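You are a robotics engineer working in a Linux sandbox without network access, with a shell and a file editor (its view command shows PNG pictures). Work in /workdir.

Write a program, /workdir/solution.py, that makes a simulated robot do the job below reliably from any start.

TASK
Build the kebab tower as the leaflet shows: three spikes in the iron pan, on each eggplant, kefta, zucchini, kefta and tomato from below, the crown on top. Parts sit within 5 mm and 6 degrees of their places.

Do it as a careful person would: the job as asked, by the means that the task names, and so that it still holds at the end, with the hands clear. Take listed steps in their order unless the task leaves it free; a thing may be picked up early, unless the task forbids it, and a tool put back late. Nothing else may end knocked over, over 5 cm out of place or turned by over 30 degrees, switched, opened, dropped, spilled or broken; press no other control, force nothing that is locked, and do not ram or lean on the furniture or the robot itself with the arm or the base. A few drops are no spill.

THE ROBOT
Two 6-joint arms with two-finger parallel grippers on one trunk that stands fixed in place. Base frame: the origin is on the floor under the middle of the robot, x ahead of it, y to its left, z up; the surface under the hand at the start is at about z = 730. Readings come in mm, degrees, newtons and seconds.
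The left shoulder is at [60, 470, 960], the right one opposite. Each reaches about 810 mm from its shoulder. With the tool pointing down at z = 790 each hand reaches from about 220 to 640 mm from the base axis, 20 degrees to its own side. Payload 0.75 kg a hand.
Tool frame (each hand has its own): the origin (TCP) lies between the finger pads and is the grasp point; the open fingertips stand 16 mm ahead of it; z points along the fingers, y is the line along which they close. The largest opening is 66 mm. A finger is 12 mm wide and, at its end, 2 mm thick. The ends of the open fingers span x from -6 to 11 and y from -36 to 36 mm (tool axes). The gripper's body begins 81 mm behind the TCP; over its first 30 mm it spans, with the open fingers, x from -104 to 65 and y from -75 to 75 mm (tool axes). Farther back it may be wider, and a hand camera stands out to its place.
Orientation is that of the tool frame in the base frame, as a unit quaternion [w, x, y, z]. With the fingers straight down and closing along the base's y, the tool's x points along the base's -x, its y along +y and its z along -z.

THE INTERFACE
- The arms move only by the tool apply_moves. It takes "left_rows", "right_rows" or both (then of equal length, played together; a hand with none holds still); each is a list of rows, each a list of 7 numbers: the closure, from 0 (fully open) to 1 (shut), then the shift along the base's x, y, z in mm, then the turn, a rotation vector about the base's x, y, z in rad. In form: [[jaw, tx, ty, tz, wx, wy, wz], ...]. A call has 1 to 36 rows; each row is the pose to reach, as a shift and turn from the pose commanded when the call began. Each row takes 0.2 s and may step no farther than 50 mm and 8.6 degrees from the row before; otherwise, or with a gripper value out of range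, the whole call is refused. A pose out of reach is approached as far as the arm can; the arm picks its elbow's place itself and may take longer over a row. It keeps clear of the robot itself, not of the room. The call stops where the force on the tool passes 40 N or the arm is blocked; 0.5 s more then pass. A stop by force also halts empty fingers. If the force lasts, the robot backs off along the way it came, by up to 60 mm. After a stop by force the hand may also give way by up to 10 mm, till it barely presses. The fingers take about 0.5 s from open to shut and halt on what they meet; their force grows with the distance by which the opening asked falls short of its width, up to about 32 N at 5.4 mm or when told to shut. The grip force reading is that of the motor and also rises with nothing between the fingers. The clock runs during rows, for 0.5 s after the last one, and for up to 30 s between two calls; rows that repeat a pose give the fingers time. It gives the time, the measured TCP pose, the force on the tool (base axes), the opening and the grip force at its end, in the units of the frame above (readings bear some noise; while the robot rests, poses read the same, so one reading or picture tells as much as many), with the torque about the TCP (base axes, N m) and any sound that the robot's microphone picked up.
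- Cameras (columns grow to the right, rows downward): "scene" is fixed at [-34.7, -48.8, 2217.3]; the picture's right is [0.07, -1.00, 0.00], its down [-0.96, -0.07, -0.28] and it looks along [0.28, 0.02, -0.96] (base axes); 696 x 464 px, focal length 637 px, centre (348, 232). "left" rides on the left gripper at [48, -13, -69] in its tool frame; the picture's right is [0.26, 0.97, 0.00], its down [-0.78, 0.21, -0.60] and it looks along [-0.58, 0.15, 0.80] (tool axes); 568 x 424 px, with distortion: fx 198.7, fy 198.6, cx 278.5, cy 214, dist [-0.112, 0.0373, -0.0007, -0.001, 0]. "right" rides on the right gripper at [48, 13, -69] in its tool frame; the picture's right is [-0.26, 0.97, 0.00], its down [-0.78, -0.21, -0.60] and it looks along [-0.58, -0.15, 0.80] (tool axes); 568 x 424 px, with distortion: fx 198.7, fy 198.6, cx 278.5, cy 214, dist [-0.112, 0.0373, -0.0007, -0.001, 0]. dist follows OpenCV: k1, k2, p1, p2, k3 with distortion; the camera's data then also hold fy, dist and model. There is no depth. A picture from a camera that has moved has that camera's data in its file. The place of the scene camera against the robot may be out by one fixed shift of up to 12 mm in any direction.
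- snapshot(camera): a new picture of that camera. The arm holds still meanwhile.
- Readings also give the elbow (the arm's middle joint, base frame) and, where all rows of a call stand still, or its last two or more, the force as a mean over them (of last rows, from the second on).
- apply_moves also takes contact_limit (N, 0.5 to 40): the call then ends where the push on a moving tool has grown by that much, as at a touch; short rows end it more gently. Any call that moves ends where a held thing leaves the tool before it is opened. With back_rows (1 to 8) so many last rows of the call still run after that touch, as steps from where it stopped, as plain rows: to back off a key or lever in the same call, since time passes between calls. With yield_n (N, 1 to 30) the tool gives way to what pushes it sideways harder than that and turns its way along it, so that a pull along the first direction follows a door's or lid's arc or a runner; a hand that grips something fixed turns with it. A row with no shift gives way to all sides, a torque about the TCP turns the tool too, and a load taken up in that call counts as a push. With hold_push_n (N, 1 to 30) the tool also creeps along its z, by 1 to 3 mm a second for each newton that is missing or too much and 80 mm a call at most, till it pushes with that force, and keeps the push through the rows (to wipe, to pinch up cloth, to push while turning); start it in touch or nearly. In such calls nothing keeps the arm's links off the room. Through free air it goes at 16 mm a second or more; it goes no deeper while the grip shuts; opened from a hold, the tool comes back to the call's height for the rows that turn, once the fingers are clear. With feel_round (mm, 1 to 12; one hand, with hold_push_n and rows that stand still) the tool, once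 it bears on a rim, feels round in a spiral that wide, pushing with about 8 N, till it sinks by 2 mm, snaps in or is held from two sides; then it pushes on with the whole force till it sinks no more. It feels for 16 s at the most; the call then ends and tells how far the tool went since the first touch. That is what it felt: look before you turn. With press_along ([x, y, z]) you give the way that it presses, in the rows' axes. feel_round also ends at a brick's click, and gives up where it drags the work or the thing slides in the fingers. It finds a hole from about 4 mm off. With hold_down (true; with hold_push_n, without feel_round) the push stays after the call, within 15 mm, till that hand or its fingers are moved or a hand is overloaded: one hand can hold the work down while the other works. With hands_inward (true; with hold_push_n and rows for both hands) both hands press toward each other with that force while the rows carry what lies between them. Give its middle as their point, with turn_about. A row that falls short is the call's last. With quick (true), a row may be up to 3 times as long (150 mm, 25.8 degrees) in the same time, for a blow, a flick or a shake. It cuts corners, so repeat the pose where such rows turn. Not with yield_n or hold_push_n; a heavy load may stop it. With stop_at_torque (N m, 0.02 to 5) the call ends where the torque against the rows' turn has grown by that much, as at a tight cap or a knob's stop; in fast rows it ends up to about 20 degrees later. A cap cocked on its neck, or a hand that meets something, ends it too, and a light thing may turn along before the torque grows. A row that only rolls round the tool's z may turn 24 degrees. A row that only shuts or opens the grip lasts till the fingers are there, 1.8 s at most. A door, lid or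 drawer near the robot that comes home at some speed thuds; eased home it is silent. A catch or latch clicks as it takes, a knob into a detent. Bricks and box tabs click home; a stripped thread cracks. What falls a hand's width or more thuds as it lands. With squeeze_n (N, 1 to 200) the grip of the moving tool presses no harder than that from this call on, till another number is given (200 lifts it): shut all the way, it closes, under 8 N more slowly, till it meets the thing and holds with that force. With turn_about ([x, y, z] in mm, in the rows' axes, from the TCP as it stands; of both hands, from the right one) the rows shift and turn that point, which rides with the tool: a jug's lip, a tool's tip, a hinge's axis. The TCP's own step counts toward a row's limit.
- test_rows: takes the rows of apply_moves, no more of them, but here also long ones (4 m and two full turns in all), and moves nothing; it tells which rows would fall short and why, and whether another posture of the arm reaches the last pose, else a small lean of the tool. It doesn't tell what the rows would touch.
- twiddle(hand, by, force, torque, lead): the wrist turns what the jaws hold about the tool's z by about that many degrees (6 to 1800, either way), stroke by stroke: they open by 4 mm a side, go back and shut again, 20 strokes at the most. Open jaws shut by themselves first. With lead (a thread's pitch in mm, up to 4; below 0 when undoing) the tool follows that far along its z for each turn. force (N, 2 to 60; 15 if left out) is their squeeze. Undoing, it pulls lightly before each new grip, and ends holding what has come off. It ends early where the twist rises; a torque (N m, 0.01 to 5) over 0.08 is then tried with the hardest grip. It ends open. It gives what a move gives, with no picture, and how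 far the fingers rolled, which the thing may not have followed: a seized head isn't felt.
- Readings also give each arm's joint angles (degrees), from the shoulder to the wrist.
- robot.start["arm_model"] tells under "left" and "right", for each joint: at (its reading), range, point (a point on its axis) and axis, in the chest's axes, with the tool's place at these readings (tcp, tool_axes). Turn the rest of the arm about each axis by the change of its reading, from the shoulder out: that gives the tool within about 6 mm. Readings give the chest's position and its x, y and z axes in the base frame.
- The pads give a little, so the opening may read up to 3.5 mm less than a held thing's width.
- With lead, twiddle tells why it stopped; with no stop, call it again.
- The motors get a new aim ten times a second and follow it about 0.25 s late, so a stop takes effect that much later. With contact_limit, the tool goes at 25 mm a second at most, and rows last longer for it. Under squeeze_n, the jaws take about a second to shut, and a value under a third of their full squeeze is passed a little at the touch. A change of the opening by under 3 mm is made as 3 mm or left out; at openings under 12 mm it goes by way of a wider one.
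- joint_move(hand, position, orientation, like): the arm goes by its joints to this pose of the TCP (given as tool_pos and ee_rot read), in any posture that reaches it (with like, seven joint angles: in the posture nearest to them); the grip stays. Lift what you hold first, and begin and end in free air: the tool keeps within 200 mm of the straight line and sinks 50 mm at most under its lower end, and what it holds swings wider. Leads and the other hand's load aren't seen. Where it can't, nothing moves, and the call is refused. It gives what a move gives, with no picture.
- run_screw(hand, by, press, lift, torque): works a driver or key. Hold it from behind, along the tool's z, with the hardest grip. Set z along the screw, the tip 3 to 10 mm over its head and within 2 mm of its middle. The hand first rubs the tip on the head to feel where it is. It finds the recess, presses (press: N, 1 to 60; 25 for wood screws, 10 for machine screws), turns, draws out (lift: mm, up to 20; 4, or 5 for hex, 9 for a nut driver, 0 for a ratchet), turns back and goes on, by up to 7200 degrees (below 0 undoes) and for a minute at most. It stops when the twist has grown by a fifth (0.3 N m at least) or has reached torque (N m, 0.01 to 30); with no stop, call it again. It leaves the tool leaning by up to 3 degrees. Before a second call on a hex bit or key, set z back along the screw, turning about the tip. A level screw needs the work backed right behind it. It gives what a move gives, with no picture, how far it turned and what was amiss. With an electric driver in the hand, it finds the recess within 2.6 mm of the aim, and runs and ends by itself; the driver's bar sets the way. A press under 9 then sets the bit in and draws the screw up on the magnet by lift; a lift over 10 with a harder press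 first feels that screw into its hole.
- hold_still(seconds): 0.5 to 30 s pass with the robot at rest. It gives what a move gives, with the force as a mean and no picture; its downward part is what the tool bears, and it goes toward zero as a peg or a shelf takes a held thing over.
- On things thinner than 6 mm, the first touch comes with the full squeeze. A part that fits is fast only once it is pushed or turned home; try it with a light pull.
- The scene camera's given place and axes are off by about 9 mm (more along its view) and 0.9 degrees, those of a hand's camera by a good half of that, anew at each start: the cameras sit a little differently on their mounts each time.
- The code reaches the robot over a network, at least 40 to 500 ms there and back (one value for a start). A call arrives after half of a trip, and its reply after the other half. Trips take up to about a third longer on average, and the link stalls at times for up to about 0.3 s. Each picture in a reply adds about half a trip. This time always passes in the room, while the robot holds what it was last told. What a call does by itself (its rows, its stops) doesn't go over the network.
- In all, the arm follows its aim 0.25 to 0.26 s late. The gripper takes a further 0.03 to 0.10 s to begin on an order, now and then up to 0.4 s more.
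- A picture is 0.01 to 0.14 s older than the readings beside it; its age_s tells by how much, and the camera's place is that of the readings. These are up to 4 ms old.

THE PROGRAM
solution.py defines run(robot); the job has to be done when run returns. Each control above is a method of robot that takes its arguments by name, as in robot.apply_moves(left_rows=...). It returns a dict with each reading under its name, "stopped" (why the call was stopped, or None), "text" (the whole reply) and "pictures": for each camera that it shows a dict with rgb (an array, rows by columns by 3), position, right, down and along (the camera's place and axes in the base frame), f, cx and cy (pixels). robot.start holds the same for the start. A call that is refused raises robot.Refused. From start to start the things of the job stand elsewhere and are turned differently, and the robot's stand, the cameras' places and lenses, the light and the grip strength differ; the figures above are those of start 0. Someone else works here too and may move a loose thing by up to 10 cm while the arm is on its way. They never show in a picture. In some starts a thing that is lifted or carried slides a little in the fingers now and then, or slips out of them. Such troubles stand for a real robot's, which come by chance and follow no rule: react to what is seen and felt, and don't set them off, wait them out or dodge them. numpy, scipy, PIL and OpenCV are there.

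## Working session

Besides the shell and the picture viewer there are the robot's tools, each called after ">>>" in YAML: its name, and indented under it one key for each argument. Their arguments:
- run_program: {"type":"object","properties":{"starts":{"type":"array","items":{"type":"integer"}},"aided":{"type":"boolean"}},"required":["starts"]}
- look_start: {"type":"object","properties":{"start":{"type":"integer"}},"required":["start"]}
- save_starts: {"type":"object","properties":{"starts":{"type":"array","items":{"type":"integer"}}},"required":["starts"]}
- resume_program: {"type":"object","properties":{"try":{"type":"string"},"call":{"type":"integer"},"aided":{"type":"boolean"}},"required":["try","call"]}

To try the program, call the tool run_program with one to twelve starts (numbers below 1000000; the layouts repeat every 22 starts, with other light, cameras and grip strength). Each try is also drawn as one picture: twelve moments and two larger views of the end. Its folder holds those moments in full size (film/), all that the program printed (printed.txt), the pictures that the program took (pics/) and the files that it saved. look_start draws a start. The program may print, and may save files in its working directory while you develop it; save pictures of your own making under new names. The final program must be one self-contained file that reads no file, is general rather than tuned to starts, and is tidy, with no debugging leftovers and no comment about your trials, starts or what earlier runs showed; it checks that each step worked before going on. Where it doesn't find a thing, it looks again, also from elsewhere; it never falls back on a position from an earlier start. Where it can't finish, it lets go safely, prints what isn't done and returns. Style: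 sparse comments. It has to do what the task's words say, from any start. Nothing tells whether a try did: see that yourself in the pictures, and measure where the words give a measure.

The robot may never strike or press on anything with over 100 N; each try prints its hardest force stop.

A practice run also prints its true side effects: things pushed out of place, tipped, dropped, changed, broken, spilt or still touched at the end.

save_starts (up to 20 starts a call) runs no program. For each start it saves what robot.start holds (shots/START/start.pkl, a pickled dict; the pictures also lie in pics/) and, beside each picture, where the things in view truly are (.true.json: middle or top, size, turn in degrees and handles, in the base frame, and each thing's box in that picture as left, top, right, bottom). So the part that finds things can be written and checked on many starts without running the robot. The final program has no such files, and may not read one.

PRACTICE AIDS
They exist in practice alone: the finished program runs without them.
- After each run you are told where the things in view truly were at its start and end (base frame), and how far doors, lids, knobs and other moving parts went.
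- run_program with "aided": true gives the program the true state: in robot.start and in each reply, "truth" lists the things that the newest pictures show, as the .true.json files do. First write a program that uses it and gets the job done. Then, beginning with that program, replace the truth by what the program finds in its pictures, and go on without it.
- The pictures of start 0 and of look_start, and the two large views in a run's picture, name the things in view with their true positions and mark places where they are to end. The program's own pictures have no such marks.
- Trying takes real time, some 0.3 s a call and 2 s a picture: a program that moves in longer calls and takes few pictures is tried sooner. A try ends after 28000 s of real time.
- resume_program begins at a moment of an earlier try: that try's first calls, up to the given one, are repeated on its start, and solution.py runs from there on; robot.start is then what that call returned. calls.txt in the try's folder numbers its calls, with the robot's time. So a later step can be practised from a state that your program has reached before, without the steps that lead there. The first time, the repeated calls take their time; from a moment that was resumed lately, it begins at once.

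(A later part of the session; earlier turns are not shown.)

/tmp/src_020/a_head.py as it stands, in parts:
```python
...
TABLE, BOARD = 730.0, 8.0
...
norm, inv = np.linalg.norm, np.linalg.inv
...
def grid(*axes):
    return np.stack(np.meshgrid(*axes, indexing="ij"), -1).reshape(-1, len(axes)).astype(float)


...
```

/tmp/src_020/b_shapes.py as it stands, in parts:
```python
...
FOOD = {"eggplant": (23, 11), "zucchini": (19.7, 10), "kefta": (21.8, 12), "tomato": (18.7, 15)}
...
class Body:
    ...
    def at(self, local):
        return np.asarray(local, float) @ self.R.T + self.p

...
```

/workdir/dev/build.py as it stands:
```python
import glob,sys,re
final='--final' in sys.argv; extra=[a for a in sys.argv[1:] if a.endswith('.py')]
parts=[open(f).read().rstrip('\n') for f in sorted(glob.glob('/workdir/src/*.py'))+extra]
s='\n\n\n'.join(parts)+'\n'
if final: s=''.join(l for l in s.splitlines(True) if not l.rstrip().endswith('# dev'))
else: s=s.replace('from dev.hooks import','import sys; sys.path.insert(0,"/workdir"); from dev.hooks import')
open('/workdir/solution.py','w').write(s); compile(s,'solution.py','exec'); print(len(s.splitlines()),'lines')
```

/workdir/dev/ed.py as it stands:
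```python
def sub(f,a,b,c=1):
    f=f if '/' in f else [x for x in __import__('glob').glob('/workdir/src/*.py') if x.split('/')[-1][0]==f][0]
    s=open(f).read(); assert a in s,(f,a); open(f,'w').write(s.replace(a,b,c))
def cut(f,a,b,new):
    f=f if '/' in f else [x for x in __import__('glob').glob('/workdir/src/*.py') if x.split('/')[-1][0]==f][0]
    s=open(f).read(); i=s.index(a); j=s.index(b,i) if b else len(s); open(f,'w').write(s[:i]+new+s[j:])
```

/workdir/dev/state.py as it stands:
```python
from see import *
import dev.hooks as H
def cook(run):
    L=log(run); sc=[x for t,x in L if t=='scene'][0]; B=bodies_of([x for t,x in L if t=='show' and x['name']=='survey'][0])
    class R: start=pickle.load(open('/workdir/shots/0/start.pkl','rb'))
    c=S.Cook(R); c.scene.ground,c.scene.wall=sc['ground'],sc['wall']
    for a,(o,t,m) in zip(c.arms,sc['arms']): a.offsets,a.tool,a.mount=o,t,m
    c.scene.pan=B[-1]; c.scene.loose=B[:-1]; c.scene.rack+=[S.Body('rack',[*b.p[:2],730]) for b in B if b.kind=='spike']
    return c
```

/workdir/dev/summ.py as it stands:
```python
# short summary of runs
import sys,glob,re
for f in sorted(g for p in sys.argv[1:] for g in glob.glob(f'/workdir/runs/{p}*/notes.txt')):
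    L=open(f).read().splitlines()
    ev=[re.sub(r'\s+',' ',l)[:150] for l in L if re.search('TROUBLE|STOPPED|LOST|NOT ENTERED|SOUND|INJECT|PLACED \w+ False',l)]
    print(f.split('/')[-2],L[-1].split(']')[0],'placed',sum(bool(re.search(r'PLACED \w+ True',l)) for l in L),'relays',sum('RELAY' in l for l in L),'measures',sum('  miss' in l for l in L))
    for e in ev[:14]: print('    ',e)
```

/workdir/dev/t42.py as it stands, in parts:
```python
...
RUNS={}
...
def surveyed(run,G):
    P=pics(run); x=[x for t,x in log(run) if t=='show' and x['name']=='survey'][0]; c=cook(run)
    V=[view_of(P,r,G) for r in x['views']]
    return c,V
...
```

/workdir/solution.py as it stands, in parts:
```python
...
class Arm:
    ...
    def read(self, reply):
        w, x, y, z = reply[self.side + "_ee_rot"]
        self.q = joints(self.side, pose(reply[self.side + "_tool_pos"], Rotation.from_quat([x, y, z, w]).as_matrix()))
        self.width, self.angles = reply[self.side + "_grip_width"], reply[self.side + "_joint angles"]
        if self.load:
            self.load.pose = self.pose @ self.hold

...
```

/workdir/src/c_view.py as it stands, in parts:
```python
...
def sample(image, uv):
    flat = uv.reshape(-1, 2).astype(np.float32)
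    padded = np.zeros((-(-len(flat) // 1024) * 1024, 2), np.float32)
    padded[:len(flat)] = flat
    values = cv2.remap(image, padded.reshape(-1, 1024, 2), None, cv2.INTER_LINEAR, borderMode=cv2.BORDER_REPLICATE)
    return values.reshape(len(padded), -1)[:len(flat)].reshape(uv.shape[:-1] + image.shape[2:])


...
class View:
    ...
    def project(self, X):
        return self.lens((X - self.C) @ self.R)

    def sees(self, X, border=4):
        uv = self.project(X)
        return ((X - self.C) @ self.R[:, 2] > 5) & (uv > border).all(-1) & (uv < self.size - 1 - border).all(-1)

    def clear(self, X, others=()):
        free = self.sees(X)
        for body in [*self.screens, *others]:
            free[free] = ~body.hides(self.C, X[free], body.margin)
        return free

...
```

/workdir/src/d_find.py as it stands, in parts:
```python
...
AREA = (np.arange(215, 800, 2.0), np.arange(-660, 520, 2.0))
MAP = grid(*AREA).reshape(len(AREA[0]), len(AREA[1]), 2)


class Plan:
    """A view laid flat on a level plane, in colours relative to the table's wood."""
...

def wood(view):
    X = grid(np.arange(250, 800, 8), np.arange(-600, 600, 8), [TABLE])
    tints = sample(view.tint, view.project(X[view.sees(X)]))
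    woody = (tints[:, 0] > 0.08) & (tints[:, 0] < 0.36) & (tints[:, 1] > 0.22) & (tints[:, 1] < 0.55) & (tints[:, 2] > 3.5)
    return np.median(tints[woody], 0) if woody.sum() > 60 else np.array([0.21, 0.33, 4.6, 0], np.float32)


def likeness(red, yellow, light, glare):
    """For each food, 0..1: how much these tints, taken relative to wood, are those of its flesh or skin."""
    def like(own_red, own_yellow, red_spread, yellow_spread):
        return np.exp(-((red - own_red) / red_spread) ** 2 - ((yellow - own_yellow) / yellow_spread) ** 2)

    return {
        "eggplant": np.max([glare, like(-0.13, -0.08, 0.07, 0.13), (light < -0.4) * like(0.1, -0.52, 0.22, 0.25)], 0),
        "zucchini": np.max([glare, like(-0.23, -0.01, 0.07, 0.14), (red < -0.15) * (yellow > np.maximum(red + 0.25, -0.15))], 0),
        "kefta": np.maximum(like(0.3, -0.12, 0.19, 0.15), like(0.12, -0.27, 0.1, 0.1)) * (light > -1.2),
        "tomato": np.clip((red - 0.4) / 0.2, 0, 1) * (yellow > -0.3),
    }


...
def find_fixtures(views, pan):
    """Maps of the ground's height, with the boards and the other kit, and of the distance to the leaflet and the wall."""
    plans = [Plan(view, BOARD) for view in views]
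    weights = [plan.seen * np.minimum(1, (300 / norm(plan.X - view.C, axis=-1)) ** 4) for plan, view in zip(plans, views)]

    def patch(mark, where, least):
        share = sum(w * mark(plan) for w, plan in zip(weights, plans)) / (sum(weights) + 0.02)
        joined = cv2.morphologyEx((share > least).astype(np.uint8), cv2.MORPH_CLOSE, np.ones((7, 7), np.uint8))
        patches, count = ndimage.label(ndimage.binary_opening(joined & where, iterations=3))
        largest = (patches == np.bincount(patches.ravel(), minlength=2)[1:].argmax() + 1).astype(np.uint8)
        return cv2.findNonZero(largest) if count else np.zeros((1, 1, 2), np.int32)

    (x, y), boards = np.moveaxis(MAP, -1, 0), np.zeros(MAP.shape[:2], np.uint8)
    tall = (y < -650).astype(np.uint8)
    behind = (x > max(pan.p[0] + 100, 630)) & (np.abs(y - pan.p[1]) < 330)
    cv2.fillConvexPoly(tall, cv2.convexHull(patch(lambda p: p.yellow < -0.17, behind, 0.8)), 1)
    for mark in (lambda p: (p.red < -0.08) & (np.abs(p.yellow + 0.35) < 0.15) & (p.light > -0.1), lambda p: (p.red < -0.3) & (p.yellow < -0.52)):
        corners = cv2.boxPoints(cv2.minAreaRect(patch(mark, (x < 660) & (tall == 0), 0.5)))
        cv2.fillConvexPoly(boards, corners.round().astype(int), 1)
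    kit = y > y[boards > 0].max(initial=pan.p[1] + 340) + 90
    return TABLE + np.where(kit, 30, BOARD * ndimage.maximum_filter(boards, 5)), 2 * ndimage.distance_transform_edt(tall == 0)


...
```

```bash
cd /workdir/dev && cat > t46.py <<'E'
from t42 import *
def wood2(view):
    X=S.grid(np.arange(250,800,8),np.arange(-600,600,8),[730]); t=S.sample(view.tint,view.project(X[view.clear(X)])); m=np.array([0.21,0.33,4.6,0],np.float32)
    for w in(.14,.1,.08):
        k=(S.norm((t-m)[:,:2],axis=1)<w)&(t[:,2]>3.5)
        if k.sum()>60: m=np.median(t[k],0)
    return m
for s,run in sorted(RUNS.items()):
    c,V=surveyed(run,{}); o=[]
    for side in('left','right'):
        A=np.array([S.wood(v) for v in V if v.side==side]); B=np.array([wood2(v) for v in V if v.side==side])
        o+=[np.median(A,0)[:2],np.ptp(A,axis=0)[:2],np.median(B,0)[:2],np.ptp(B,axis=0)[:2],'|']
    print(s,*o)
E
python3 t46.py
```

```text
0 [0.21 0.33] [0.02 0.03] [0.21 0.33] [0.02 0.03] | [0.22 0.35] [0.01 0.05] [0.22 0.35] [0.01 0.05] |
1 [0.2 0.3] [0.01 0.04] [0.19 0.29] [0.02 0.06] | [0.21 0.33] [0.01 0.04] [0.21 0.33] [0.01 0.03] |
2 [0.2  0.31] [0.01 0.04] [0.2 0.3] [0.02 0.04] | [0.21 0.33] [0.02 0.07] [0.22 0.35] [0.06 0.13] |
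3 [0.2  0.33] [0.02 0.03] [0.2  0.34] [0.02 0.04] | [0.19 0.31] [0.02 0.06] [0.19 0.32] [0.02 0.06] |
4 [0.22 0.34] [0.02 0.01] [0.22 0.34] [0.02 0.02] | [0.22 0.36] [0.02 0.02] [0.22 0.36] [0.02 0.02] |
5 [0.2  0.32] [0.04 0.05] [0.21 0.32] [0.04 0.06] | [0.21 0.33] [0.02 0.04] [0.21 0.33] [0.03 0.05] |
6 [0.21 0.33] [0.02 0.04] [0.21 0.33] [0.02 0.04] | [0.21 0.32] [0.05 0.1 ] [0.22 0.34] [0.07 0.13] |
7 [0.22 0.34] [0.02 0.03] [0.22 0.34] [0.02 0.03] | [0.23 0.36] [0.04 0.1 ] [0.23 0.37] [0.05 0.1 ] |
8 [0.2  0.32] [0.01 0.02] [0.2  0.32] [0.01 0.03] | [0.22 0.33] [0.02 0.05] [0.22 0.34] [0.02 0.06] |
9 [0.22 0.34] [0.02 0.06] [0.22 0.34] [0.03 0.07] | [0.23 0.36] [0.02 0.05] [0.23 0.37] [0.02 0.04] |
10 [0.23 0.35] [0.03 0.07] [0.24 0.37] [0.05 0.09] | [0.22 0.34] [0.03 0.08] [0.22 0.34] [0.04 0.11] |
11 [0.2  0.32] [0.03 0.04] [0.2  0.32] [0.03 0.05] | [0.21 0.32] [0.04 0.1 ] [0.22 0.34] [0.06 0.13] |
12 [0.22 0.34] [0.03 0.05] [0.22 0.34] [0.03 0.05] | [0.22 0.35] [0.04 0.09] [0.23 0.37] [0.06 0.12] |
13 [0.2  0.31] [0.02 0.03] [0.2  0.31] [0.02 0.03] | [0.2  0.34] [0.03 0.07] [0.21 0.34] [0.05 0.1 ] |
14 [0.2  0.31] [0.03 0.05] [0.2  0.31] [0.03 0.06] | [0.22 0.34] [0.03 0.08] [0.23 0.36] [0.05 0.12] |
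15 [0.2  0.32] [0.02 0.04] [0.2  0.32] [0.03 0.05] | [0.21 0.31] [0.03 0.07] [0.21 0.32] [0.04 0.09] |
16 [0.21 0.33] [0.01 0.02] [0.21 0.33] [0.01 0.02] | [0.23 0.36] [0.01 0.03] [0.23 0.36] [0.01 0.03] |
17 [0.21 0.34] [0.02 0.04] [0.21 0.34] [0.02 0.04] | [0.21 0.33] [0.04 0.08] [0.22 0.36] [0.04 0.09] |
18 [0.22 0.35] [0.04 0.05] [0.23 0.36] [0.05 0.06] | [0.22 0.36] [0.05 0.09] [0.23 0.37] [0.07 0.12] |
19 [0.19 0.3 ] [0.02 0.03] [0.19 0.3 ] [0.02 0.04] | [0.2  0.31] [0.04 0.08] [0.2  0.33] [0.04 0.08] |
22 [0.21 0.33] [0.01 0.03] [0.21 0.33] [0.02 0.04] | [0.21 0.35] [0.02 0.08] [0.22 0.35] [0.04 0.11] |
23 [0.19 0.29] [0.01 0.02] [0.18 0.28] [0.01 0.04] | [0.2  0.32] [0.01 0.05] [0.2  0.32] [0.01 0.06] |
24 [0.2 0.3] [0.01 0.05] [0.2 0.3] [0.03 0.08] | [0.22 0.33] [0.03 0.09] [0.23 0.35] [0.06 0.13] |
25 [0.21 0.32] [0.01 0.04] [0.21 0.33] [0.02 0.05] | [0.22 0.34] [0.03 0.09] [0.23 0.36] [0.03 0.1 ] |
26 [0.21 0.32] [0.03 0.02] [0.21 0.31] [0.03 0.03] | [0.24 0.37] [0.03 0.04] [0.24 0.37] [0.03 0.03] |
```

```bash
cd /workdir/dev && cat > t47.py <<'E'
from t42 import *
import collections
D=collections.defaultdict(list)
for s,run in sorted(RUNS.items()):
    c,V=surveyed(run,{}); B=c.scene.loose
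    for v in V:
        w=S.wood(v)
        for b in B:
            if b.kind in S.FOOD and b.lean<25 and S.norm(b.p-v.C)<420:
                X=b.at([[12*np.cos(a),12*np.sin(a),S.FOOD[b.kind][1]-(b.kind=='tomato')*2] for a in np.arange(0,6.28,.3)])
                if v.clear(X,[o for o in B if o is not b]).all():
                    t=S.sample(v.tint,v.project(X))
                    if t[:,3].max()==0 and S.sample(v.rgb,v.project(X)).max()<249: D[b.kind].append([*np.median(t,0)[:2],*w[:2]])
        p=S.Plan(v,8); m=(c.scene.wall==0)&(S.MAP[...,1]>-600)&(p.seen>0)&(S.norm(p.X-v.C,axis=-1)<450); m&=S.ndimage.binary_erosion(c.scene.wall==0,iterations=4)
        if m.sum()>200: D['leaflet'].append([np.median(p.red[m])+w[0],np.median(p.yellow[m])+w[1],*w[:2]])
        m=(c.scene.wall>20)&(c.scene.ground==730)&(S.MAP[...,0]>630)&(abs(S.MAP[...,1])<330)&(p.seen>0)&(S.norm(p.X-v.C,axis=-1)<450)
        if m.sum()>200: D['backwood'].append([np.median(p.red[m])+w[0],np.median(p.yellow[m])+w[1],*w[:2]])
for k,a in D.items():
    a=np.array(a); print(k,len(a))
    for share in(0,.5,1): 
        r=a[:,:2]-share*a[:,2:]-(1-share)*np.array([.21,.33]); print('  ',share,np.percentile(r[:,0],[1,10,50,90,99]),np.percentile(r[:,1],[1,10,50,90,99]),r.std(0).round(3)*100)
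E
python3 t47.py
```

```text
eggplant 203
   0 [-0.17 -0.15 -0.14 -0.12 -0.11] [-0.18 -0.1  -0.05 -0.02 -0.  ] [1.3 3.5]
   0.5 [-0.16 -0.15 -0.14 -0.12 -0.11] [-0.16 -0.1  -0.04 -0.01  0.  ] [1.2 3.4]
   1 [-0.16 -0.16 -0.13 -0.12 -0.1 ] [-0.14 -0.09 -0.04 -0.01  0.02] [1.5 3.6]
tomato 216
   0 [0.31 0.44 0.63 0.83 0.91] [-0.22 -0.18 -0.08  0.04  0.1 ] [15.1  7.9]
   0.5 [0.31 0.44 0.63 0.83 0.91] [-0.21 -0.17 -0.07  0.04  0.1 ] [15.1  7.8]
   1 [0.31 0.44 0.63 0.83 0.92] [-0.21 -0.16 -0.06  0.05  0.1 ] [15.1  7.8]
zucchini 188
   0 [-0.24 -0.23 -0.21 -0.2  -0.18] [-0.09 -0.05  0.01  0.05  0.07] [1.2 3.9]
   0.5 [-0.24 -0.22 -0.21 -0.19 -0.18] [-0.08 -0.04  0.01  0.05  0.07] [1.2 3.7]
   1 [-0.24 -0.23 -0.2  -0.19 -0.17] [-0.08 -0.04  0.02  0.06  0.08] [1.5 3.8]
leaflet 75
   0 [-0.18 -0.17 -0.15 -0.13 -0.12] [-0.31 -0.28 -0.25 -0.22 -0.2 ] [1.5 2.6]
   0.5 [-0.17 -0.17 -0.15 -0.13 -0.11] [-0.29 -0.28 -0.25 -0.21 -0.18] [1.4 2.5]
   1 [-0.18 -0.17 -0.15 -0.13 -0.1 ] [-0.28 -0.27 -0.24 -0.19 -0.15] [1.6 3.2]
backwood 188
   0 [-0.06 -0.02  0.    0.03  0.05] [-0.1  -0.05 -0.    0.04  0.06] [2.2 3.5]
   0.5 [-0.06 -0.02  0.    0.02  0.03] [-0.1  -0.04  0.    0.03  0.05] [1.8 3. ]
   1 [-0.05 -0.01  0.    0.02  0.03] [-0.1  -0.04 -0.    0.04  0.07] [1.7 3.2]
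kefta 384
   0 [0.12 0.24 0.33 0.37 0.41] [-0.2  -0.15 -0.08 -0.05 -0.03] [5.7 3.9]
   0.5 [0.12 0.23 0.33 0.36 0.41] [-0.21 -0.15 -0.08 -0.06 -0.02] [5.7 3.9]
   1 [0.11 0.23 0.33 0.36 0.41] [-0.22 -0.16 -0.09 -0.05 -0.01] [5.7 4.3]
```

```bash
cd /workdir/dev && python3 - <<'E'
from ed import *
cut('d','def wood(view):','def likeness','''def wood(view):
    """The tints of the table top: its lightness in this view, and a hue halfway between the usual one and that seen."""
    X = grid(np.arange(250, 800, 8), np.arange(-600, 600, 8), [TABLE])
    seen = sample(view.tint, view.project(X[view.sees(X)]))
    woody = (np.abs(seen - WOOD)[:, :3] < [0.14, 0.15, 1.1]).all(1)
    return WOOD + np.float32([0.5, 0.5, 1, 0]) * (np.median(seen[woody], 0) - WOOD if woody.sum() > 60 else 0)


''')
sub('d','''len(AREA[1]), 2)
''','''len(AREA[1]), 2)
WOOD = np.float32([0.21, 0.33, 4.6, 0])
''')
sub('d','p.yellow < -0.17','p.yellow < -0.14')
E
export OMP_NUM_THREADS=1; (python3 t42.py 2 0 2 > /tmp/o1 2>&1 &) ; time python3 t42.py 2 1 2 > /tmp/o2 2>&1; sleep 25; cat /tmp/o1 /tmp/o2 | sed 's/array//g'
```

```text
012_start0 ('l', 0.16, 1.0) ('r', -0.26, 1.2) pan 0 -0 ground 74 wall 7
018_start2 ('l', 0.27, 1.35) ('r', -0.22, 1.2) pan 0 -0 ground 0 wall 11
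018_start4 ('l', 0.21, 1.2) ('r', -0.24, 1.2) pan 0 -0 ground 0 wall 5
018_start6 ('l', -0.17, 1.35) ('r', 0.23, 1.0) pan 0 0 ground 10 wall 5
019_start8 ('l', 0.13, 0.7) ('r', -0.28, 1.0) pan 0 -0 ground 6 wall 5
019_start10 ('l', 0.13, 1.35) ('r', -0.28, 1.0) pan 0 -0 ground 10 wall 9
019_start12 ('l', 0.17, 1.35) ('r', -0.3, 1.2) pan 0 -0 ground 5 wall 25
014_start14 ('l', 0.28, 0.7) ('r', -0.21, 1.35) pan 0 0 ground 71 wall 7
017_start16 ('l', -0.2, 1.0) ('r', 0.28, 0.7) pan 0 -0 ground 15 wall 5
015_start18 ('l', -0.17, 0.7) ('r', -0.27, 0.7) pan 0 -0 ground 10 wall 54
017_start22 ('l', -0.26, 0.7) ('r', 0.31, 1.2) pan 0 -0 ground 18 wall 3
017_start24 ('l', 0.18, 1.0) ('r', 0.28, 0.7) pan 0 -0 ground 10 wall 202
017_start26 ('l', -0.18, 1.0) ('r', -0.32, 0.7) pan 0 -0 ground 4 wall 4
018_start1 ('l', -0.25, 1.35) ('r', 0.21, 0.7) pan 0 0 ground 12 wall 16
018_start3 ('l', 0.21, 1.0) ('r', 0.25, 0.7) pan 0 -0 ground 0 wall 11
018_start5 ('l', 0.23, 1.35) ('r', 0.12, 1.35) pan 0 -0 ground 9 wall 14
019_start7 ('l', 0.26, 0.7) ('r', 0.2, 1.0) pan 0 -0 ground 15 wall 5
019_start9 ('l', 0.19, 1.2) ('r', -0.14, 0.7) pan 0 -0 ground 8 wall 3
019_start11 ('l', 0.12, 0.7) ('r', 0.1, 1.0) pan 0 -0 ground 9 wall 4
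017_start13 ('l', 0.1, 1.35) ('r', -0.23, 1.0) pan 0 -0 ground 2 wall 11
015_start15 ('l', 0.21, 0.7) ('r', -0.18, 1.2) pan 1 -0 ground 9 wall 46
015_start17 ('l', -0.27, 1.2) ('r', 0.18, 1.0) pan 1 -0 ground 13 wall 44
017_start19 ('l', 0.21, 1.2) ('r', -0.23, 1.0) pan 0 0 ground 18 wall 16
017_start23 ('l', 0.26, 1.0) ('r', 0.16, 1.2) pan 0 0 ground 2 wall 8 EXTRA [('eggplant', ([276., 400., 740.]), np.float64(0.96))] LOST [('zucchini', ([277., 400., 749.]))]
017_start25 ('l', 0.27, 1.2) ('r', -0.09, 1.0) pan 0 0 ground 5 wall 5
real	2m26.619s
user	2m24.296s
sys	0m0.510s
```

```bash
cd /workdir && python3 dev/build.py && python3 -c "import ast;ast.parse(open('solution.py').read())"
```

```text
1678 lines
```

>>> run_program:
  starts: [27,2211,2280,2253,2204,2262,2244,2201]

```text
start 27: the program ran to its end; ended at 1629 s after 716 calls; force stops 0; side effects: none; picture: runs/025_start27/film.png
truly, at the start (base frame, mm): iron drip pan middle [539.0, -3.0, 745.0], turned -86.0 degrees; steel spike middle [486.0, -172.0, 820.0], turned -88.0 degrees; steel spike middle [488.0, -227.0, 820.0], turned -88.0 degrees; steel spike middle [491.0, -282.0, 820.0], turned -88.0 degrees; eggplant round middle [301.0, 282.0, 741.0], turned -29.0 degrees; eggplant round middle [313.0, 74.0, 741.0], turned 109.0 degrees; eggplant round middle [603.0, 438.0, 741.0], turned -39.0 degrees; kefta patty middle [283.0, -138.0, 747.0], turned -37.0 degrees; kefta patty middle [282.0, -262.0, 750.0], turned -141.0 degrees; kefta patty middle [279.0, -335.0, 750.0], turned -152.0 degrees; zucchini round middle [389.0, 354.0, 748.0], turned 72.0 degrees; zucchini round middle [508.0, 333.0, 748.0], turned -41.0 degrees; zucchini round middle [269.0, -13.0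, 740.0], turned 83.0 degrees; kefta patty middle [337.0, -30.0, 742.0], turned 171.0 degrees; kefta patty middle [384.0, -319.0, 750.0], turned -74.0 degrees; kefta patty middle [646.0, -316.0, 742.0], turned 159.0 degrees
truly, at the end (base frame, mm): iron drip pan middle [539.0, -3.0, 745.0], turned -86.0 degrees; steel spike middle [517.0, -48.0, 826.0], turned -58.0 degrees; eggplant round middle [589.0, 0.0, 781.0], turned -161.0 degrees; eggplant round middle [511.0, 39.0, 781.0], turned -122.0 degrees; kefta patty middle [517.0, -48.0, 804.0], turned -93.0 degrees; kefta patty middle [518.0, -49.0, 848.0], turned 105.0 degrees; kefta patty middle [511.0, 38.0, 848.0], turned 87.0 degrees; zucchini round middle [511.0, 39.0, 826.0], turned -130.0 degrees; zucchini round middle [517.0, -48.0, 826.0], turned -1.0 degrees; kefta patty middle [512.0, 38.0, 804.0], turned 172.0 degrees; small tomato middle [510.0, 39.0, 875.0], turned 53.0 degrees; small tomato middle [589.0, 98.0, 745.0], turned 22.0 degrees; small tomato middle [589.0, 1.0, 875.0], turned -70.0 degrees; spike crown middle [636.0, -439.0, 748.0], turned -160.0 degrees; meat board middle [353.0, -266.0, 734.0], turned -87.0 degrees; steel skewer middle [455.0, 501.0, 748.0], turned -90.0 degrees
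Trying again, since no hand can bring the tomato to its place.
Trying again, since no hand can bring the tomato to its place.
Trying again, since no hand can bring the tomato to its place.
Trying again, since no hand can bring the tomato to its place.
Trying again, since no hand can bring the tomato to its place.
Trying again, since no hand can bring the tomato to its place.
Trying again, since no hand can bring the tomato to its place.
Trying again, since no hand can bring the tomato to its place.
Trying again, since no hand can bring the tomato to its place.
Trying again, since no hand can bring the tomato to its place.
Not done: no hand can bring the tomato to its place. Still to be fitted: 1 crown, 1 tomato

start 2211: the program ran to its end; ended at 903 s after 475 calls; force stops 0; side effects: none; picture: runs/025_start2211/film.png
truly, at the start (base frame, mm): iron drip pan middle [432.0, -33.0, 745.0], turned 177.0 degrees; steel spike middle [595.0, -200.0, 820.0], turned -90.0 degrees; steel spike middle [595.0, -255.0, 820.0], turned -90.0 degrees; steel spike middle [595.0, -310.0, 820.0], turned -90.0 degrees; eggplant round middle [507.0, 290.0, 749.0], turned 58.0 degrees; eggplant round middle [624.0, 378.0, 741.0], turned 57.0 degrees; eggplant round middle [388.0, 139.0, 749.0], turned 72.0 degrees; kefta patty middle [595.0, 4.0, 742.0], turned 46.0 degrees; kefta patty middle [670.0, -305.0, 742.0], turned 158.0 degrees; kefta patty middle [327.0, -417.0, 742.0], turned -173.0 degrees; zucchini round middle [390.0, 222.0, 748.0], turned -150.0 degrees; zucchini round middle [621.0, 78.0, 740.0], turned 151.0 degrees; zucchini round middle [583.0, 205.0, 748.0], turned 0.0 degrees; kefta patty middle [522.0, -181.0, 750.0], turned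 111.0 degrees; kefta patty middle [630.0, -130.0, 742.0], turned -18.0 degrees; kefta patty middle [414.0, -430.0, 746.0], turned -83.0 degrees
truly, at the end (base frame, mm): iron drip pan middle [432.0, -33.0, 745.0], turned 177.0 degrees; steel spike middle [391.0, -5.0, 826.0], turned -53.0 degrees; eggplant round middle [478.0, -11.0, 781.0], turned -76.0 degrees; eggplant round middle [391.0, -7.0, 781.0], turned -20.0 degrees; eggplant round middle [429.0, -83.0, 781.0], turned 116.0 degrees; kefta patty middle [477.0, -9.0, 848.0], turned 29.0 degrees; kefta patty middle [429.0, -84.0, 804.0], turned -160.0 degrees; kefta patty middle [429.0, -82.0, 848.0], turned -17.0 degrees; zucchini round middle [430.0, -83.0, 826.0], turned 115.0 degrees; zucchini round middle [477.0, -10.0, 826.0], turned 108.0 degrees; zucchini round middle [392.0, -6.0, 826.0], turned -33.0 degrees; kefta patty middle [477.0, -11.0, 804.0], turned 111.0 degrees; kefta patty middle [391.0, -5.0, 848.0], turned -11.0 degrees; kefta patty middle [391.0, -6.0, 804.0], turned 38.0 degrees; small tomato middle [429.0, -82.0, 875.0], turned 105.0 degrees; small tomato middle [477.0, -10.0, 875.0], turned 63.0 degrees
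The tower is built.

start 2280: the program ran to its end; ended at 1073 s after 478 calls; force stops 0; side effects: none; picture: runs/025_start2280/film.png
truly, at the start (base frame, mm): iron drip pan middle [515.0, -36.0, 745.0], turned -89.0 degrees; steel spike middle [575.0, -232.0, 820.0], turned -93.0 degrees; steel spike middle [572.0, -287.0, 820.0], turned -93.0 degrees; steel spike middle [569.0, -342.0, 820.0], turned -93.0 degrees; eggplant round middle [487.0, 123.0, 749.0], turned -111.0 degrees; eggplant round middle [404.0, 270.0, 749.0], turned 176.0 degrees; eggplant round middle [307.0, 170.0, 741.0], turned -134.0 degrees; kefta patty middle [361.0, -87.0, 742.0], turned -176.0 degrees; kefta patty middle [688.0, -257.0, 742.0], turned 154.0 degrees; kefta patty middle [392.0, -445.0, 742.0], turned 176.0 degrees; zucchini round middle [524.0, 383.0, 740.0], turned -22.0 degrees; zucchini round middle [383.0, 384.0, 740.0], turned 93.0 degrees; zucchini round middle [649.0, 165.0, 740.0], turned 64.0 degrees; kefta patty middle [672.0, -350.0, 742.0], turned 32.0 degrees; kefta patty middle [398.0, -177.0, 750.0], turned 1.0 degrees; kefta patty middle [365.0, -257.0, 750.0], turned -120.0 degrees
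truly, at the end (base frame, mm): iron drip pan middle [515.0, -36.0, 745.0], turned -89.0 degrees; steel spike middle [489.0, 7.0, 826.0], turned -33.0 degrees; eggplant round middle [489.0, 7.0, 781.0], turned -165.0 degrees; eggplant round middle [492.0, -81.0, 781.0], turned -67.0 degrees; eggplant round middle [565.0, -35.0, 781.0], turned 154.0 degrees; kefta patty middle [488.0, 7.0, 804.0], turned -158.0 degrees; kefta patty middle [490.0, 6.0, 848.0], turned 149.0 degrees; kefta patty middle [566.0, -35.0, 848.0], turned 122.0 degrees; zucchini round middle [491.0, -81.0, 826.0], turned -158.0 degrees; zucchini round middle [566.0, -36.0, 826.0], turned -70.0 degrees; zucchini round middle [490.0, 7.0, 826.0], turned 53.0 degrees; kefta patty middle [491.0, -80.0, 804.0], turned 60.0 degrees; kefta patty middle [565.0, -35.0, 804.0], turned 99.0 degrees; kefta patty middle [491.0, -81.0, 848.0], turned -24.0 degrees; small tomato middle [489.0, 6.0, 875.0], turned -164.0 degrees; small tomato middle [491.0, -81.0, 875.0], turned 79.0 degrees
Trying again, since this grip does not suit the tomato as it lies.
The tower is built.

start 2253: the program ran to its end; ended at 1062 s after 513 calls; force stops 0; side effects: none; picture: runs/025_start2253/film.png
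truly, at the start (base frame, mm): iron drip pan middle [492.0, -95.0, 745.0], turned -95.0 degrees; steel spike middle [568.0, -272.0, 820.0], turned -85.0 degrees; steel spike middle [573.0, -327.0, 820.0], turned -85.0 degrees; steel spike middle [578.0, -382.0, 820.0], turned -85.0 degrees; eggplant round middle [432.0, 61.0, 749.0], turned 177.0 degrees; eggplant round middle [510.0, 221.0, 749.0], turned 81.0 degrees; eggplant round middle [272.0, 37.0, 741.0], turned 56.0 degrees; kefta patty middle [383.0, -294.0, 750.0], turned 145.0 degrees; kefta patty middle [667.0, -262.0, 742.0], turned -166.0 degrees; kefta patty middle [291.0, -390.0, 746.0], turned -53.0 degrees; zucchini round middle [265.0, 154.0, 740.0], turned 80.0 degrees; zucchini round middle [270.0, 230.0, 740.0], turned 88.0 degrees; zucchini round middle [305.0, -49.0, 740.0], turned 23.0 degrees; kefta patty middle [421.0, -438.0, 750.0], turned -126.0 degrees; kefta patty middle [308.0, -160.0, 742.0], turned -104.0 degrees; kefta patty middle [448.0, -566.0, 742.0], turned 50.0 degrees
truly, at the end (base frame, mm): iron drip pan middle [492.0, -95.0, 745.0], turned -95.0 degrees; steel spike middle [471.0, -49.0, 826.0], turned -55.0 degrees; eggplant round middle [463.0, -136.0, 781.0], turned 129.0 degrees; eggplant round middle [470.0, -49.0, 781.0], turned 2.0 degrees; eggplant round middle [542.0, -99.0, 781.0], turned 15.0 degrees; kefta patty middle [470.0, -50.0, 848.0], turned 71.0 degrees; kefta patty middle [464.0, -136.0, 804.0], turned -149.0 degrees; kefta patty middle [464.0, -136.0, 848.0], turned 168.0 degrees; zucchini round middle [464.0, -136.0, 826.0], turned 1.0 degrees; zucchini round middle [470.0, -50.0, 826.0], turned -164.0 degrees; zucchini round middle [542.0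, -99.0, 826.0], turned 53.0 degrees; kefta patty middle [541.0, -100.0, 848.0], turned 18.0 degrees; kefta patty middle [470.0, -49.0, 804.0], turned -88.0 degrees; kefta patty middle [542.0, -100.0, 804.0], turned -173.0 degrees; small tomato middle [464.0, -136.0, 875.0], turned -142.0 degrees; small tomato middle [543.0, -99.0, 875.0], turned -106.0 degrees
Trying again, since the crown is not where it was.
The tower is built.

start 2204: the program ran to its end; ended at 1025 s after 465 calls; force stops 0; side effects: none; picture: runs/025_start2204/film.png
truly, at the start (base frame, mm): iron drip pan middle [505.0, 15.0, 745.0], turned -98.0 degrees; steel spike middle [548.0, -148.0, 820.0], turned -90.0 degrees; steel spike middle [548.0, -203.0, 820.0], turned -90.0 degrees; steel spike middle [549.0, -258.0, 820.0], turned -90.0 degrees; eggplant round middle [397.0, 289.0, 749.0], turned 2.0 degrees; eggplant round middle [438.0, 190.0, 749.0], turned 33.0 degrees; eggplant round middle [292.0, 129.0, 744.0], turned 121.0 degrees; kefta patty middle [276.0, -300.0, 742.0], turned 61.0 degrees; kefta patty middle [664.0, -298.0, 742.0], turned 104.0 degrees; kefta patty middle [531.0, -358.0, 742.0], turned 84.0 degrees; zucchini round middle [443.0, 397.0, 745.0], turned 173.0 degrees; zucchini round middle [337.0, 431.0, 740.0], turned -56.0 degrees; zucchini round middle [276.0, 250.0, 740.0], turned 84.0 degrees; kefta patty middle [342.0, 44.0, 742.0], turned 130.0 degrees; kefta patty middle [326.0, -50.0, 742.0], turned -94.0 degrees; kefta patty middle [637.0, -186.0, 742.0], turned -11.0 degrees
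truly, at the end (base frame, mm): iron drip pan middle [505.0, 15.0, 745.0], turned -98.0 degrees; eggplant round middle [485.0, 61.0, 781.0], turned 92.0 degrees; eggplant round middle [555.0, 10.0, 781.0], turned 87.0 degrees; eggplant round middle [474.0, -26.0, 781.0], turned 90.0 degrees; kefta patty middle [555.0, 8.0, 848.0], turned -40.0 degrees; kefta patty middle [554.0, 10.0, 804.0], turned 117.0 degrees; kefta patty middle [486.0, 62.0, 848.0], turned 48.0 degrees; zucchini round middle [486.0, 61.0, 826.0], turned 38.0 degrees; zucchini round middle [475.0, -25.0, 826.0], turned 171.0 degrees; zucchini round middle [554.0, 9.0, 826.0], turned -138.0 degrees; kefta patty middle [473.0, -25.0, 804.0], turned 107.0 degrees; kefta patty middle [485.0, 61.0, 804.0], turned -83.0 degrees; kefta patty middle [474.0, -25.0, 848.0], turned 13.0 degrees; small tomato middle [474.0, -25.0, 875.0], turned -93.0 degrees; small tomato middle [485.0, 62.0, 875.0], turned 3.0 degrees; small tomato middle [555.0, 9.0, 875.0], turned -131.0 degrees
The tower is built.

start 2262: the program ran to its end; ended at 940 s after 448 calls; force stops 0; side effects: none; picture: runs/025_start2262/film.png
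truly, at the start (base frame, mm): iron drip pan middle [454.0, 13.0, 745.0], turned 2.0 degrees; steel spike middle [575.0, -162.0, 820.0], turned -70.0 degrees; steel spike middle [594.0, -213.0, 820.0], turned -70.0 degrees; steel spike middle [613.0, -265.0, 820.0], turned -70.0 degrees; eggplant round middle [412.0, 431.0, 741.0], turned -147.0 degrees; eggplant round middle [286.0, 310.0, 741.0], turned 84.0 degrees; eggplant round middle [625.0, 296.0, 741.0], turned -2.0 degrees; kefta patty middle [328.0, -249.0, 750.0], turned -66.0 degrees; kefta patty middle [341.0, -452.0, 742.0], turned -138.0 degrees; kefta patty middle [462.0, -470.0, 742.0], turned 168.0 degrees; zucchini round middle [505.0, 435.0, 740.0], turned 149.0 degrees; zucchini round middle [627.0, 383.0, 740.0], turned 114.0 degrees; zucchini round middle [302.0, 62.0, 740.0], turned 78.0 degrees; kefta patty middle [471.0, -132.0, 750.0], turned 13.0 degrees; kefta patty middle [495.0, -362.0, 748.0], turned -4.0 degrees; kefta patty middle [327.0, -331.0, 750.0], turned 60.0 degrees
truly, at the end (base frame, mm): iron drip pan middle [454.0, 13.0, 745.0], turned 2.0 degrees; steel spike middle [412.0, -13.0, 826.0], turned -33.0 degrees; eggplant round middle [498.0, -11.0, 781.0], turned -87.0 degrees; eggplant round middle [412.0, -13.0, 781.0], turned -150.0 degrees; eggplant round middle [453.0, 64.0, 781.0], turned -13.0 degrees; kefta patty middle [411.0, -14.0, 848.0], turned 47.0 degrees; kefta patty middle [454.0, 63.0, 848.0], turned 139.0 degrees; kefta patty middle [499.0, -11.0, 804.0], turned 138.0 degrees; zucchini round middle [413.0, -14.0, 826.0], turned 34.0 degrees; zucchini round middle [453.0, 64.0, 826.0], turned 84.0 degrees; zucchini round middle [498.0, -10.0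, 826.0], turned 73.0 degrees; kefta patty middle [454.0, 63.0, 804.0], turned -24.0 degrees; kefta patty middle [411.0, -15.0, 804.0], turned 68.0 degrees; kefta patty middle [498.0, -11.0, 848.0], turned -15.0 degrees; small tomato middle [498.0, -11.0, 875.0], turned -2.0 degrees; small tomato middle [411.0, -14.0, 875.0], turned -130.0 degrees
The tower is built.

start 2244: the program ran to its end; ended at 912 s after 469 calls; force stops 0; side effects: none; picture: runs/025_start2244/film.png
truly, at the start (base frame, mm): iron drip pan middle [496.0, 5.0, 745.0], turned -81.0 degrees; steel spike middle [571.0, -156.0, 820.0], turned -81.0 degrees; steel spike middle [579.0, -211.0, 820.0], turned -81.0 degrees; steel spike middle [588.0, -265.0, 820.0], turned -81.0 degrees; eggplant round middle [303.0, 396.0, 746.0], turned 58.0 degrees; eggplant round middle [320.0, 110.0, 741.0], turned -89.0 degrees; eggplant round middle [365.0, 247.0, 749.0], turned 28.0 degrees; kefta patty middle [293.0, -132.0, 746.0], turned 128.0 degrees; kefta patty middle [352.0, -449.0, 742.0], turned 75.0 degrees; kefta patty middle [333.0, -47.0, 742.0], turned -134.0 degrees; zucchini round middle [479.0, 328.0, 748.0], turned -91.0 degrees; zucchini round middle [635.0, 355.0, 740.0], turned -5.0 degrees; zucchini round middle [278.0, 25.0, 740.0], turned 161.0 degrees; kefta patty middle [269.0, -271.0, 742.0], turned 27.0 degrees; kefta patty middle [473.0, -423.0, 742.0], turned -164.0 degrees; kefta patty middle [342.0, -338.0, 750.0], turned -169.0 degrees
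truly, at the end (base frame, mm): iron drip pan middle [496.0, 5.0, 745.0], turned -81.0 degrees; eggplant round middle [465.0, 43.0, 781.0], turned -38.0 degrees; eggplant round middle [478.0, -41.0, 781.0], turned -101.0 degrees; eggplant round middle [547.0, 12.0, 781.0], turned 82.0 degrees; kefta patty middle [545.0, 12.0, 804.0], turned 178.0 degrees; kefta patty middle [545.0, 13.0, 848.0], turned 15.0 degrees; kefta patty middle [466.0, 44.0, 804.0], turned -128.0 degrees; zucchini round middle [546.0, 12.0, 826.0], turned -48.0 degrees; zucchini round middle [466.0, 44.0, 826.0], turned -47.0 degrees; zucchini round middle [479.0, -42.0, 826.0], turned 119.0 degrees; kefta patty middle [477.0, -42.0, 848.0], turned -87.0 degrees; kefta patty middle [478.0, -42.0, 804.0], turned 149.0 degrees; kefta patty middle [465.0, 44.0, 848.0], turned 75.0 degrees; small tomato middle [545.0, 13.0, 875.0], turned -140.0 degrees; small tomato middle [478.0, -42.0, 875.0], turned -16.0 degrees; small tomato middle [465.0, 44.0, 875.0], turned -127.0 degrees
The tower is built.

start 2201: the program ran to its end; ended at 969 s after 461 calls; force stops 0; side effects: none; picture: runs/025_start2201/film.png
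truly, at the start (base frame, mm): iron drip pan middle [479.0, 25.0, 745.0], turned -89.0 degrees; steel spike middle [543.0, -139.0, 820.0], turned -99.0 degrees; steel spike middle [535.0, -193.0, 820.0], turned -99.0 degrees; steel spike middle [527.0, -248.0, 820.0], turned -99.0 degrees; eggplant round middle [273.0, 401.0, 741.0], turned -132.0 degrees; eggplant round middle [366.0, 238.0, 749.0], turned 97.0 degrees; eggplant round middle [536.0, 263.0, 749.0], turned 41.0 degrees; kefta patty middle [429.0, -313.0, 750.0], turned -3.0 degrees; kefta patty middle [364.0, -460.0, 742.0], turned -84.0 degrees; kefta patty middle [711.0, -238.0, 742.0], turned 138.0 degrees; zucchini round middle [682.0, 311.0, 740.0], turned -46.0 degrees; zucchini round middle [270.0, 238.0, 740.0], turned -172.0 degrees; zucchini round middle [323.0, 87.0, 740.0], turned 173.0 degrees; kefta patty middle [293.0, 2.0, 742.0], turned 11.0 degrees; kefta patty middle [322.0, -67.0, 742.0], turned -77.0 degrees; kefta patty middle [465.0, -440.0, 742.0], turned -145.0 degrees
truly, at the end (base frame, mm): iron drip pan middle [479.0, 25.0, 745.0], turned -89.0 degrees; steel spike middle [453.0, 68.0, 826.0], turned -27.0 degrees; eggplant round middle [455.0, -18.0, 781.0], turned 114.0 degrees; eggplant round middle [530.0, 26.0, 781.0], turned -65.0 degrees; eggplant round middle [454.0, 67.0, 781.0], turned 57.0 degrees; kefta patty middle [454.0, -19.0, 804.0], turned -64.0 degrees; kefta patty middle [454.0, 67.0, 848.0], turned -144.0 degrees; kefta patty middle [529.0, 27.0, 848.0], turned 173.0 degrees; zucchini round middle [529.0, 25.0, 826.0], turned -94.0 degrees; zucchini round middle [453.0, 67.0, 826.0], turned -63.0 degrees; zucchini round middle [454.0, -20.0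, 826.0], turned 154.0 degrees; kefta patty middle [452.0, 67.0, 804.0], turned -1.0 degrees; kefta patty middle [529.0, 26.0, 804.0], turned -72.0 degrees; kefta patty middle [455.0, -18.0, 848.0], turned 167.0 degrees; small tomato middle [528.0, 25.0, 875.0], turned 160.0 degrees; small tomato middle [453.0, 68.0, 875.0], turned 63.0 degrees
The tower is built.
```

```bash
cd /workdir && python3 dev/summ.py 025 | cut -c1-170 | head -60; grep -n "found\|RELAY\|FETCH" runs/025_start27/notes.txt | cut -c1-200 | head -70
```

```text
025_start2201 [c459 p207 113s placed 19 relays 0 measures 49
025_start2204 [c463 p207 132s placed 19 relays 0 measures 49
025_start2211 [c473 p215 105s placed 19 relays 0 measures 53
025_start2244 [c467 p206 106s placed 19 relays 1 measures 46
025_start2253 [c511 p229 115s placed 19 relays 1 measures 50
     [c459 p206 101s] TROUBLE the crown is not where it was
     [c491 p220 105s] PLACED crown False [ 0.28 -0.59 -0.11] 0.21 0.32
025_start2262 [c446 p195 86s placed 19 relays 0 measures 43
025_start2280 [c476 p207 105s placed 19 relays 1 measures 46
     [c414 p180 96s] TROUBLE this grip does not suit the tomato as it lies
025_start27 [c714 p315 331s placed 17 relays 0 measures 45
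     [c321 p143 92s] NOT ENTERED
     [c426 p189 122s] TROUBLE no hand can bring the tomato to its place
     [c458 p203 126s] PLACED tomato False [0. 0. 0.] 0.26 0.44
     [c458 p203 147s] TROUBLE no hand can bring the tomato to its place
     [c490 p217 151s] PLACED tomato False [0. 0. 0.] 0.26 0.46
     [c490 p217 173s] TROUBLE no hand can bring the tomato to its place
     [c522 p231 177s] PLACED tomato False [0. 0. 0.] 0.26 0.3
     [c522 p231 196s] TROUBLE no hand can bring the tomato to its place
     [c554 p245 200s] PLACED tomato False [0. 0. 0.] 0.26 0.35
     [c554 p245 220s] TROUBLE no hand can bring the tomato to its place
     [c586 p259 223s] PLACED tomato False [0. 0. 0.] 0.26 0.34
     [c586 p259 243s] TROUBLE no hand can bring the tomato to its place
     [c618 p273 246s] PLACED tomato False [0. 0. 0.] 0.26 0.37
     [c618 p273 264s] TROUBLE no hand can bring the tomato to its place
5:[c34 p14 25s] found pan [537.16  -3.84 730.3 ] 3.65
6:[c34 p14 38s] found tomato [408.44 160.16 750.7 ] lean 0.81 score 1.0
7:[c34 p14 38s] found zucchini [388.43 353.8  746.6 ] lean 0.42 score 1.0
8:[c34 p14 38s] found kefta [ 382.59 -319.43  750.84] lean 2.13 score 1.0
9:[c34 p14 38s] found tomato [297.22 374.85 743.91] lean 3.02 score 1.0
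10:[c34 p14 38s] found eggplant [299.78 280.52 740.34] lean 0.26 score 1.0
11:[c34 p14 38s] found zucchini [506.86 332.44 747.52] lean 0.45 score 1.0
12:[c34 p14 38s] found eggplant [312.12  73.09 740.34] lean 2.64 score 1.0
13:[c34 p14 38s] found kefta [ 281.23 -138.08  746.68] lean 21.13 score 1.0
14:[c34 p14 38s] found kefta [ 281.3  -262.16  749.37] lean 0.49 score 1.0
15:[c34 p14 38s] found kefta [ 278.4  -335.25  749.68] lean 0.89 score 1.0
16:[c34 p14 38s] found eggplant [600.39 438.15 741.67] lean 0.76 score 0.99
17:[c34 p14 38s] found zucchini [267.62 -14.19 739.85] lean 0.58 score 0.98
18:[c34 p14 38s] found kefta [336.07 -31.22 742.45] lean 0.57 score 1.0
19:[c34 p14 38s] found tomato [588.38  97.67 744.49] lean 2.59 score 0.98
20:[c34 p14 38s] found kefta [ 643.79 -315.41  744.02] lean 2.12 score 0.94
21:[c34 p14 38s] found spike [ 489.13 -282.06  734.45] lean 0.2 score 0.91
22:[c34 p14 38s] found spike [ 486.76 -227.18  734.32] lean 0.1 score 0.91
23:[c34 p14 38s] found spike [ 484.34 -172.33  734.21] lean 0.25 score 0.88
24:[c34 p14 38s] found crown [ 630.33 -426.57  731.01] lean 0.16 score 0.88
25:[c34 p14 40s] FETCH spike 0 [ 484.34 -172.33  734.21] costs [13.61 16.36 12.83 10.14 11.34  9.11  6.17  7.95  5.63]
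52:[c60 p27 44s] FETCH spike 1 [ 485.91 -227.69  734.44] costs [10.18  9.7   6.16  6.  ]
75:[c84 p38 47s] FETCH spike 2 [ 488.58 -282.19  734.53] costs [6.]
97:[c107 p49 51s] FETCH eggplant 0 [299.78 280.52 740.34] costs [57.66 53.84 52.86 21.71 18.51 15.97 29.69 16.24 28.88]
116:[c130 p58 59s] FETCH eggplant 1 [600.39 438.15 741.67] costs [18.51 15.97 16.24 28.88]
134:[c151 p67 67s] FETCH eggplant 2 [312.12  73.09 740.34] costs [16.24]
152:[c172 p76 70s] FETCH kefta 0 [ 643.79 -315.41  744.02] costs [38.48 35.01 43.96 42.86 36.54 36.13 22.37 18.9  27.85 26.75 11.68 20.02 16.1  10.22 19.34 20.63 12.74 11.43]
170:[c192 p85 72s] FETCH kefta 1 [336.07 -31.22 742.45] costs [22.37 18.9  27.85 26.75 11.68 16.1  10.22 19.34 20.63 12.74]
189:[c213 p94 75s] FETCH kefta 2 [ 281.23 -138.08  746.68] costs [16.1  10.22 19.34 20.63]
207:[c234 p103 78s] FETCH zucchini 0 [388.43 353.8  746.6 ] costs [36.82 34.22 32.48 18.55 14.78 14.14 28.66 25.98 15.39]
230:[c259 p114 84s] FETCH zucchini 1 [506.86 332.44 747.52] costs [14.78 14.14 25.98 15.39]
248:[c279 p123 87s] FETCH zucchini 2 [266.94 -15.05 738.95] costs [15.39]
270:[c303 p134 90s] FETCH kefta 0 [ 382.59 -319.43  750.84] costs [27.43 30.9  31.81 19.94 23.41 24.32 15.51 18.76 20.04]
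301:[c333 p149 93s] FETCH kefta 1 [ 278.4  -335.25  749.68] costs [23.41 24.32 18.76 20.04]
324:[c358 p160 95s] FETCH kefta 2 [ 280.57 -262.79  750.72] costs [17.86]
342:[c379 p169 98s] FETCH tomato 0 [408.44 160.16 750.7 ] costs [   22.67    27.74 10013.05    12.95    18.96 10004.55    18.55    23.63 10004.41]
360:[c401 p178 107s] FETCH tomato 1 [297.13 374.93 744.8 ] costs [   18.96 10004.55    23.63 10004.41]
382:[c426 p189 113s] FETCH tomato 2 [588.38  97.67 744.49] costs [10004.41]
383:[c426 p189 116s] FETCH tomato 2 [588.38  97.67 744.49] costs [10004.41]
384:[c426 p189 119s] FETCH tomato 2 [588.38  97.67 744.49] costs [10004.41]
387:[c458 p203 136s] found tomato [589.29  96.75 743.66] lean 3.77 score 0.98
388:[c458 p203 136s] found crown [ 630.84 -426.97  730.91] lean 0.34 score 0.88
389:[c458 p203 138s] FETCH tomato 2 [589.29  96.75 743.66] costs [10004.41]
390:[c458 p203 141s] FETCH tomato 2 [589.29  96.75 743.66] costs [10004.41]
391:[c458 p203 144s] FETCH tomato 2 [589.29  96.75 743.66] costs [10004.41]
394:[c490 p217 162s] found tomato [589.84  97.17 743.96] lean 3.56 score 1.0
395:[c490 p217 162s] found crown [ 629.91 -427.21  731.38] lean 0.27 score 0.88
396:[c490 p217 164s] FETCH tomato 2 [589.84  97.17 743.96] costs [10004.41]
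397:[c490 p217 167s] FETCH tomato 2 [589.84  97.17 743.96] costs [10004.41]
398:[c490 p217 170s] FETCH tomato 2 [589.84  97.17 743.96] costs [10004.41]
401:[c522 p231 186s] found tomato [589.02  97.4  743.54] lean 2.92 score 0.93
402:[c522 p231 186s] found crown [ 631.34 -426.87  730.19] lean 0.14 score 0.88
403:[c522 p231 188s] FETCH tomato 2 [589.02  97.4  743.54] costs [10004.41]
404:[c522 p231 191s] FETCH tomato 2 [589.02  97.4  743.54] costs [10004.41]
405:[c522 p231 193s] FETCH tomato 2 [589.02  97.4  743.54] costs [10004.41]
408:[c554 p245 209s] found tomato [589.22  97.26 744.06] lean 3.96 score 0.98
409:[c554 p245 209s] found crown [ 630.23 -426.88  730.86] lean 0.14 score 0.88
410:[c554 p245 211s] FETCH tomato 2 [589.22  97.26 744.06] costs [10004.41]
411:[c554 p245 214s] FETCH tomato 2 [589.22  97.26 744.06] costs [10004.41]
412:[c554 p245 217s] FETCH tomato 2 [589.22  97.26 744.06] costs [10004.41]
415:[c586 p259 234s] found tomato [589.42  96.98 742.99] lean 3.19 score 1.0
416:[c586 p259 234s] found crown [ 631.19 -426.89  730.31] lean 0.16 score 0.86
417:[c586 p259 234s] FETCH tomato 2 [589.42  96.98 742.99] costs [10004.43]
418:[c586 p259 237s] FETCH tomato 2 [589.42  96.98 742.99] costs [10004.43]
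419:[c586 p259 240s] FETCH tomato 2 [589.42  96.98 742.99] costs [10004.43]
422:[c618 p273 255s] found tomato [588.8   96.92 744.05] lean 2.49 score 1.0
423:[c618 p273 255s] found crown [ 630.28 -427.18  730.8 ] lean 0.3 score 0.88
424:[c618 p273 255s] FETCH tomato 2 [588.8   96.92 744.05] costs [10004.41]
425:[c618 p273 258s] FETCH tomato 2 [588.8   96.92 744.05] costs [10004.41]
426:[c618 p273 261s] FETCH tomato 2 [588.8   96.92 744.05] costs [10004.41]/workdir/dev/summ.py:5: SyntaxWarning: invalid escape sequence '\w'
  ev=[re.sub(r'\s+',' ',l)[:150] for l in L if re.search('TROUBLE|STOPPED|LOST|NOT ENTERED|SOUND|INJECT|PLACED \w+ False',l)]
```

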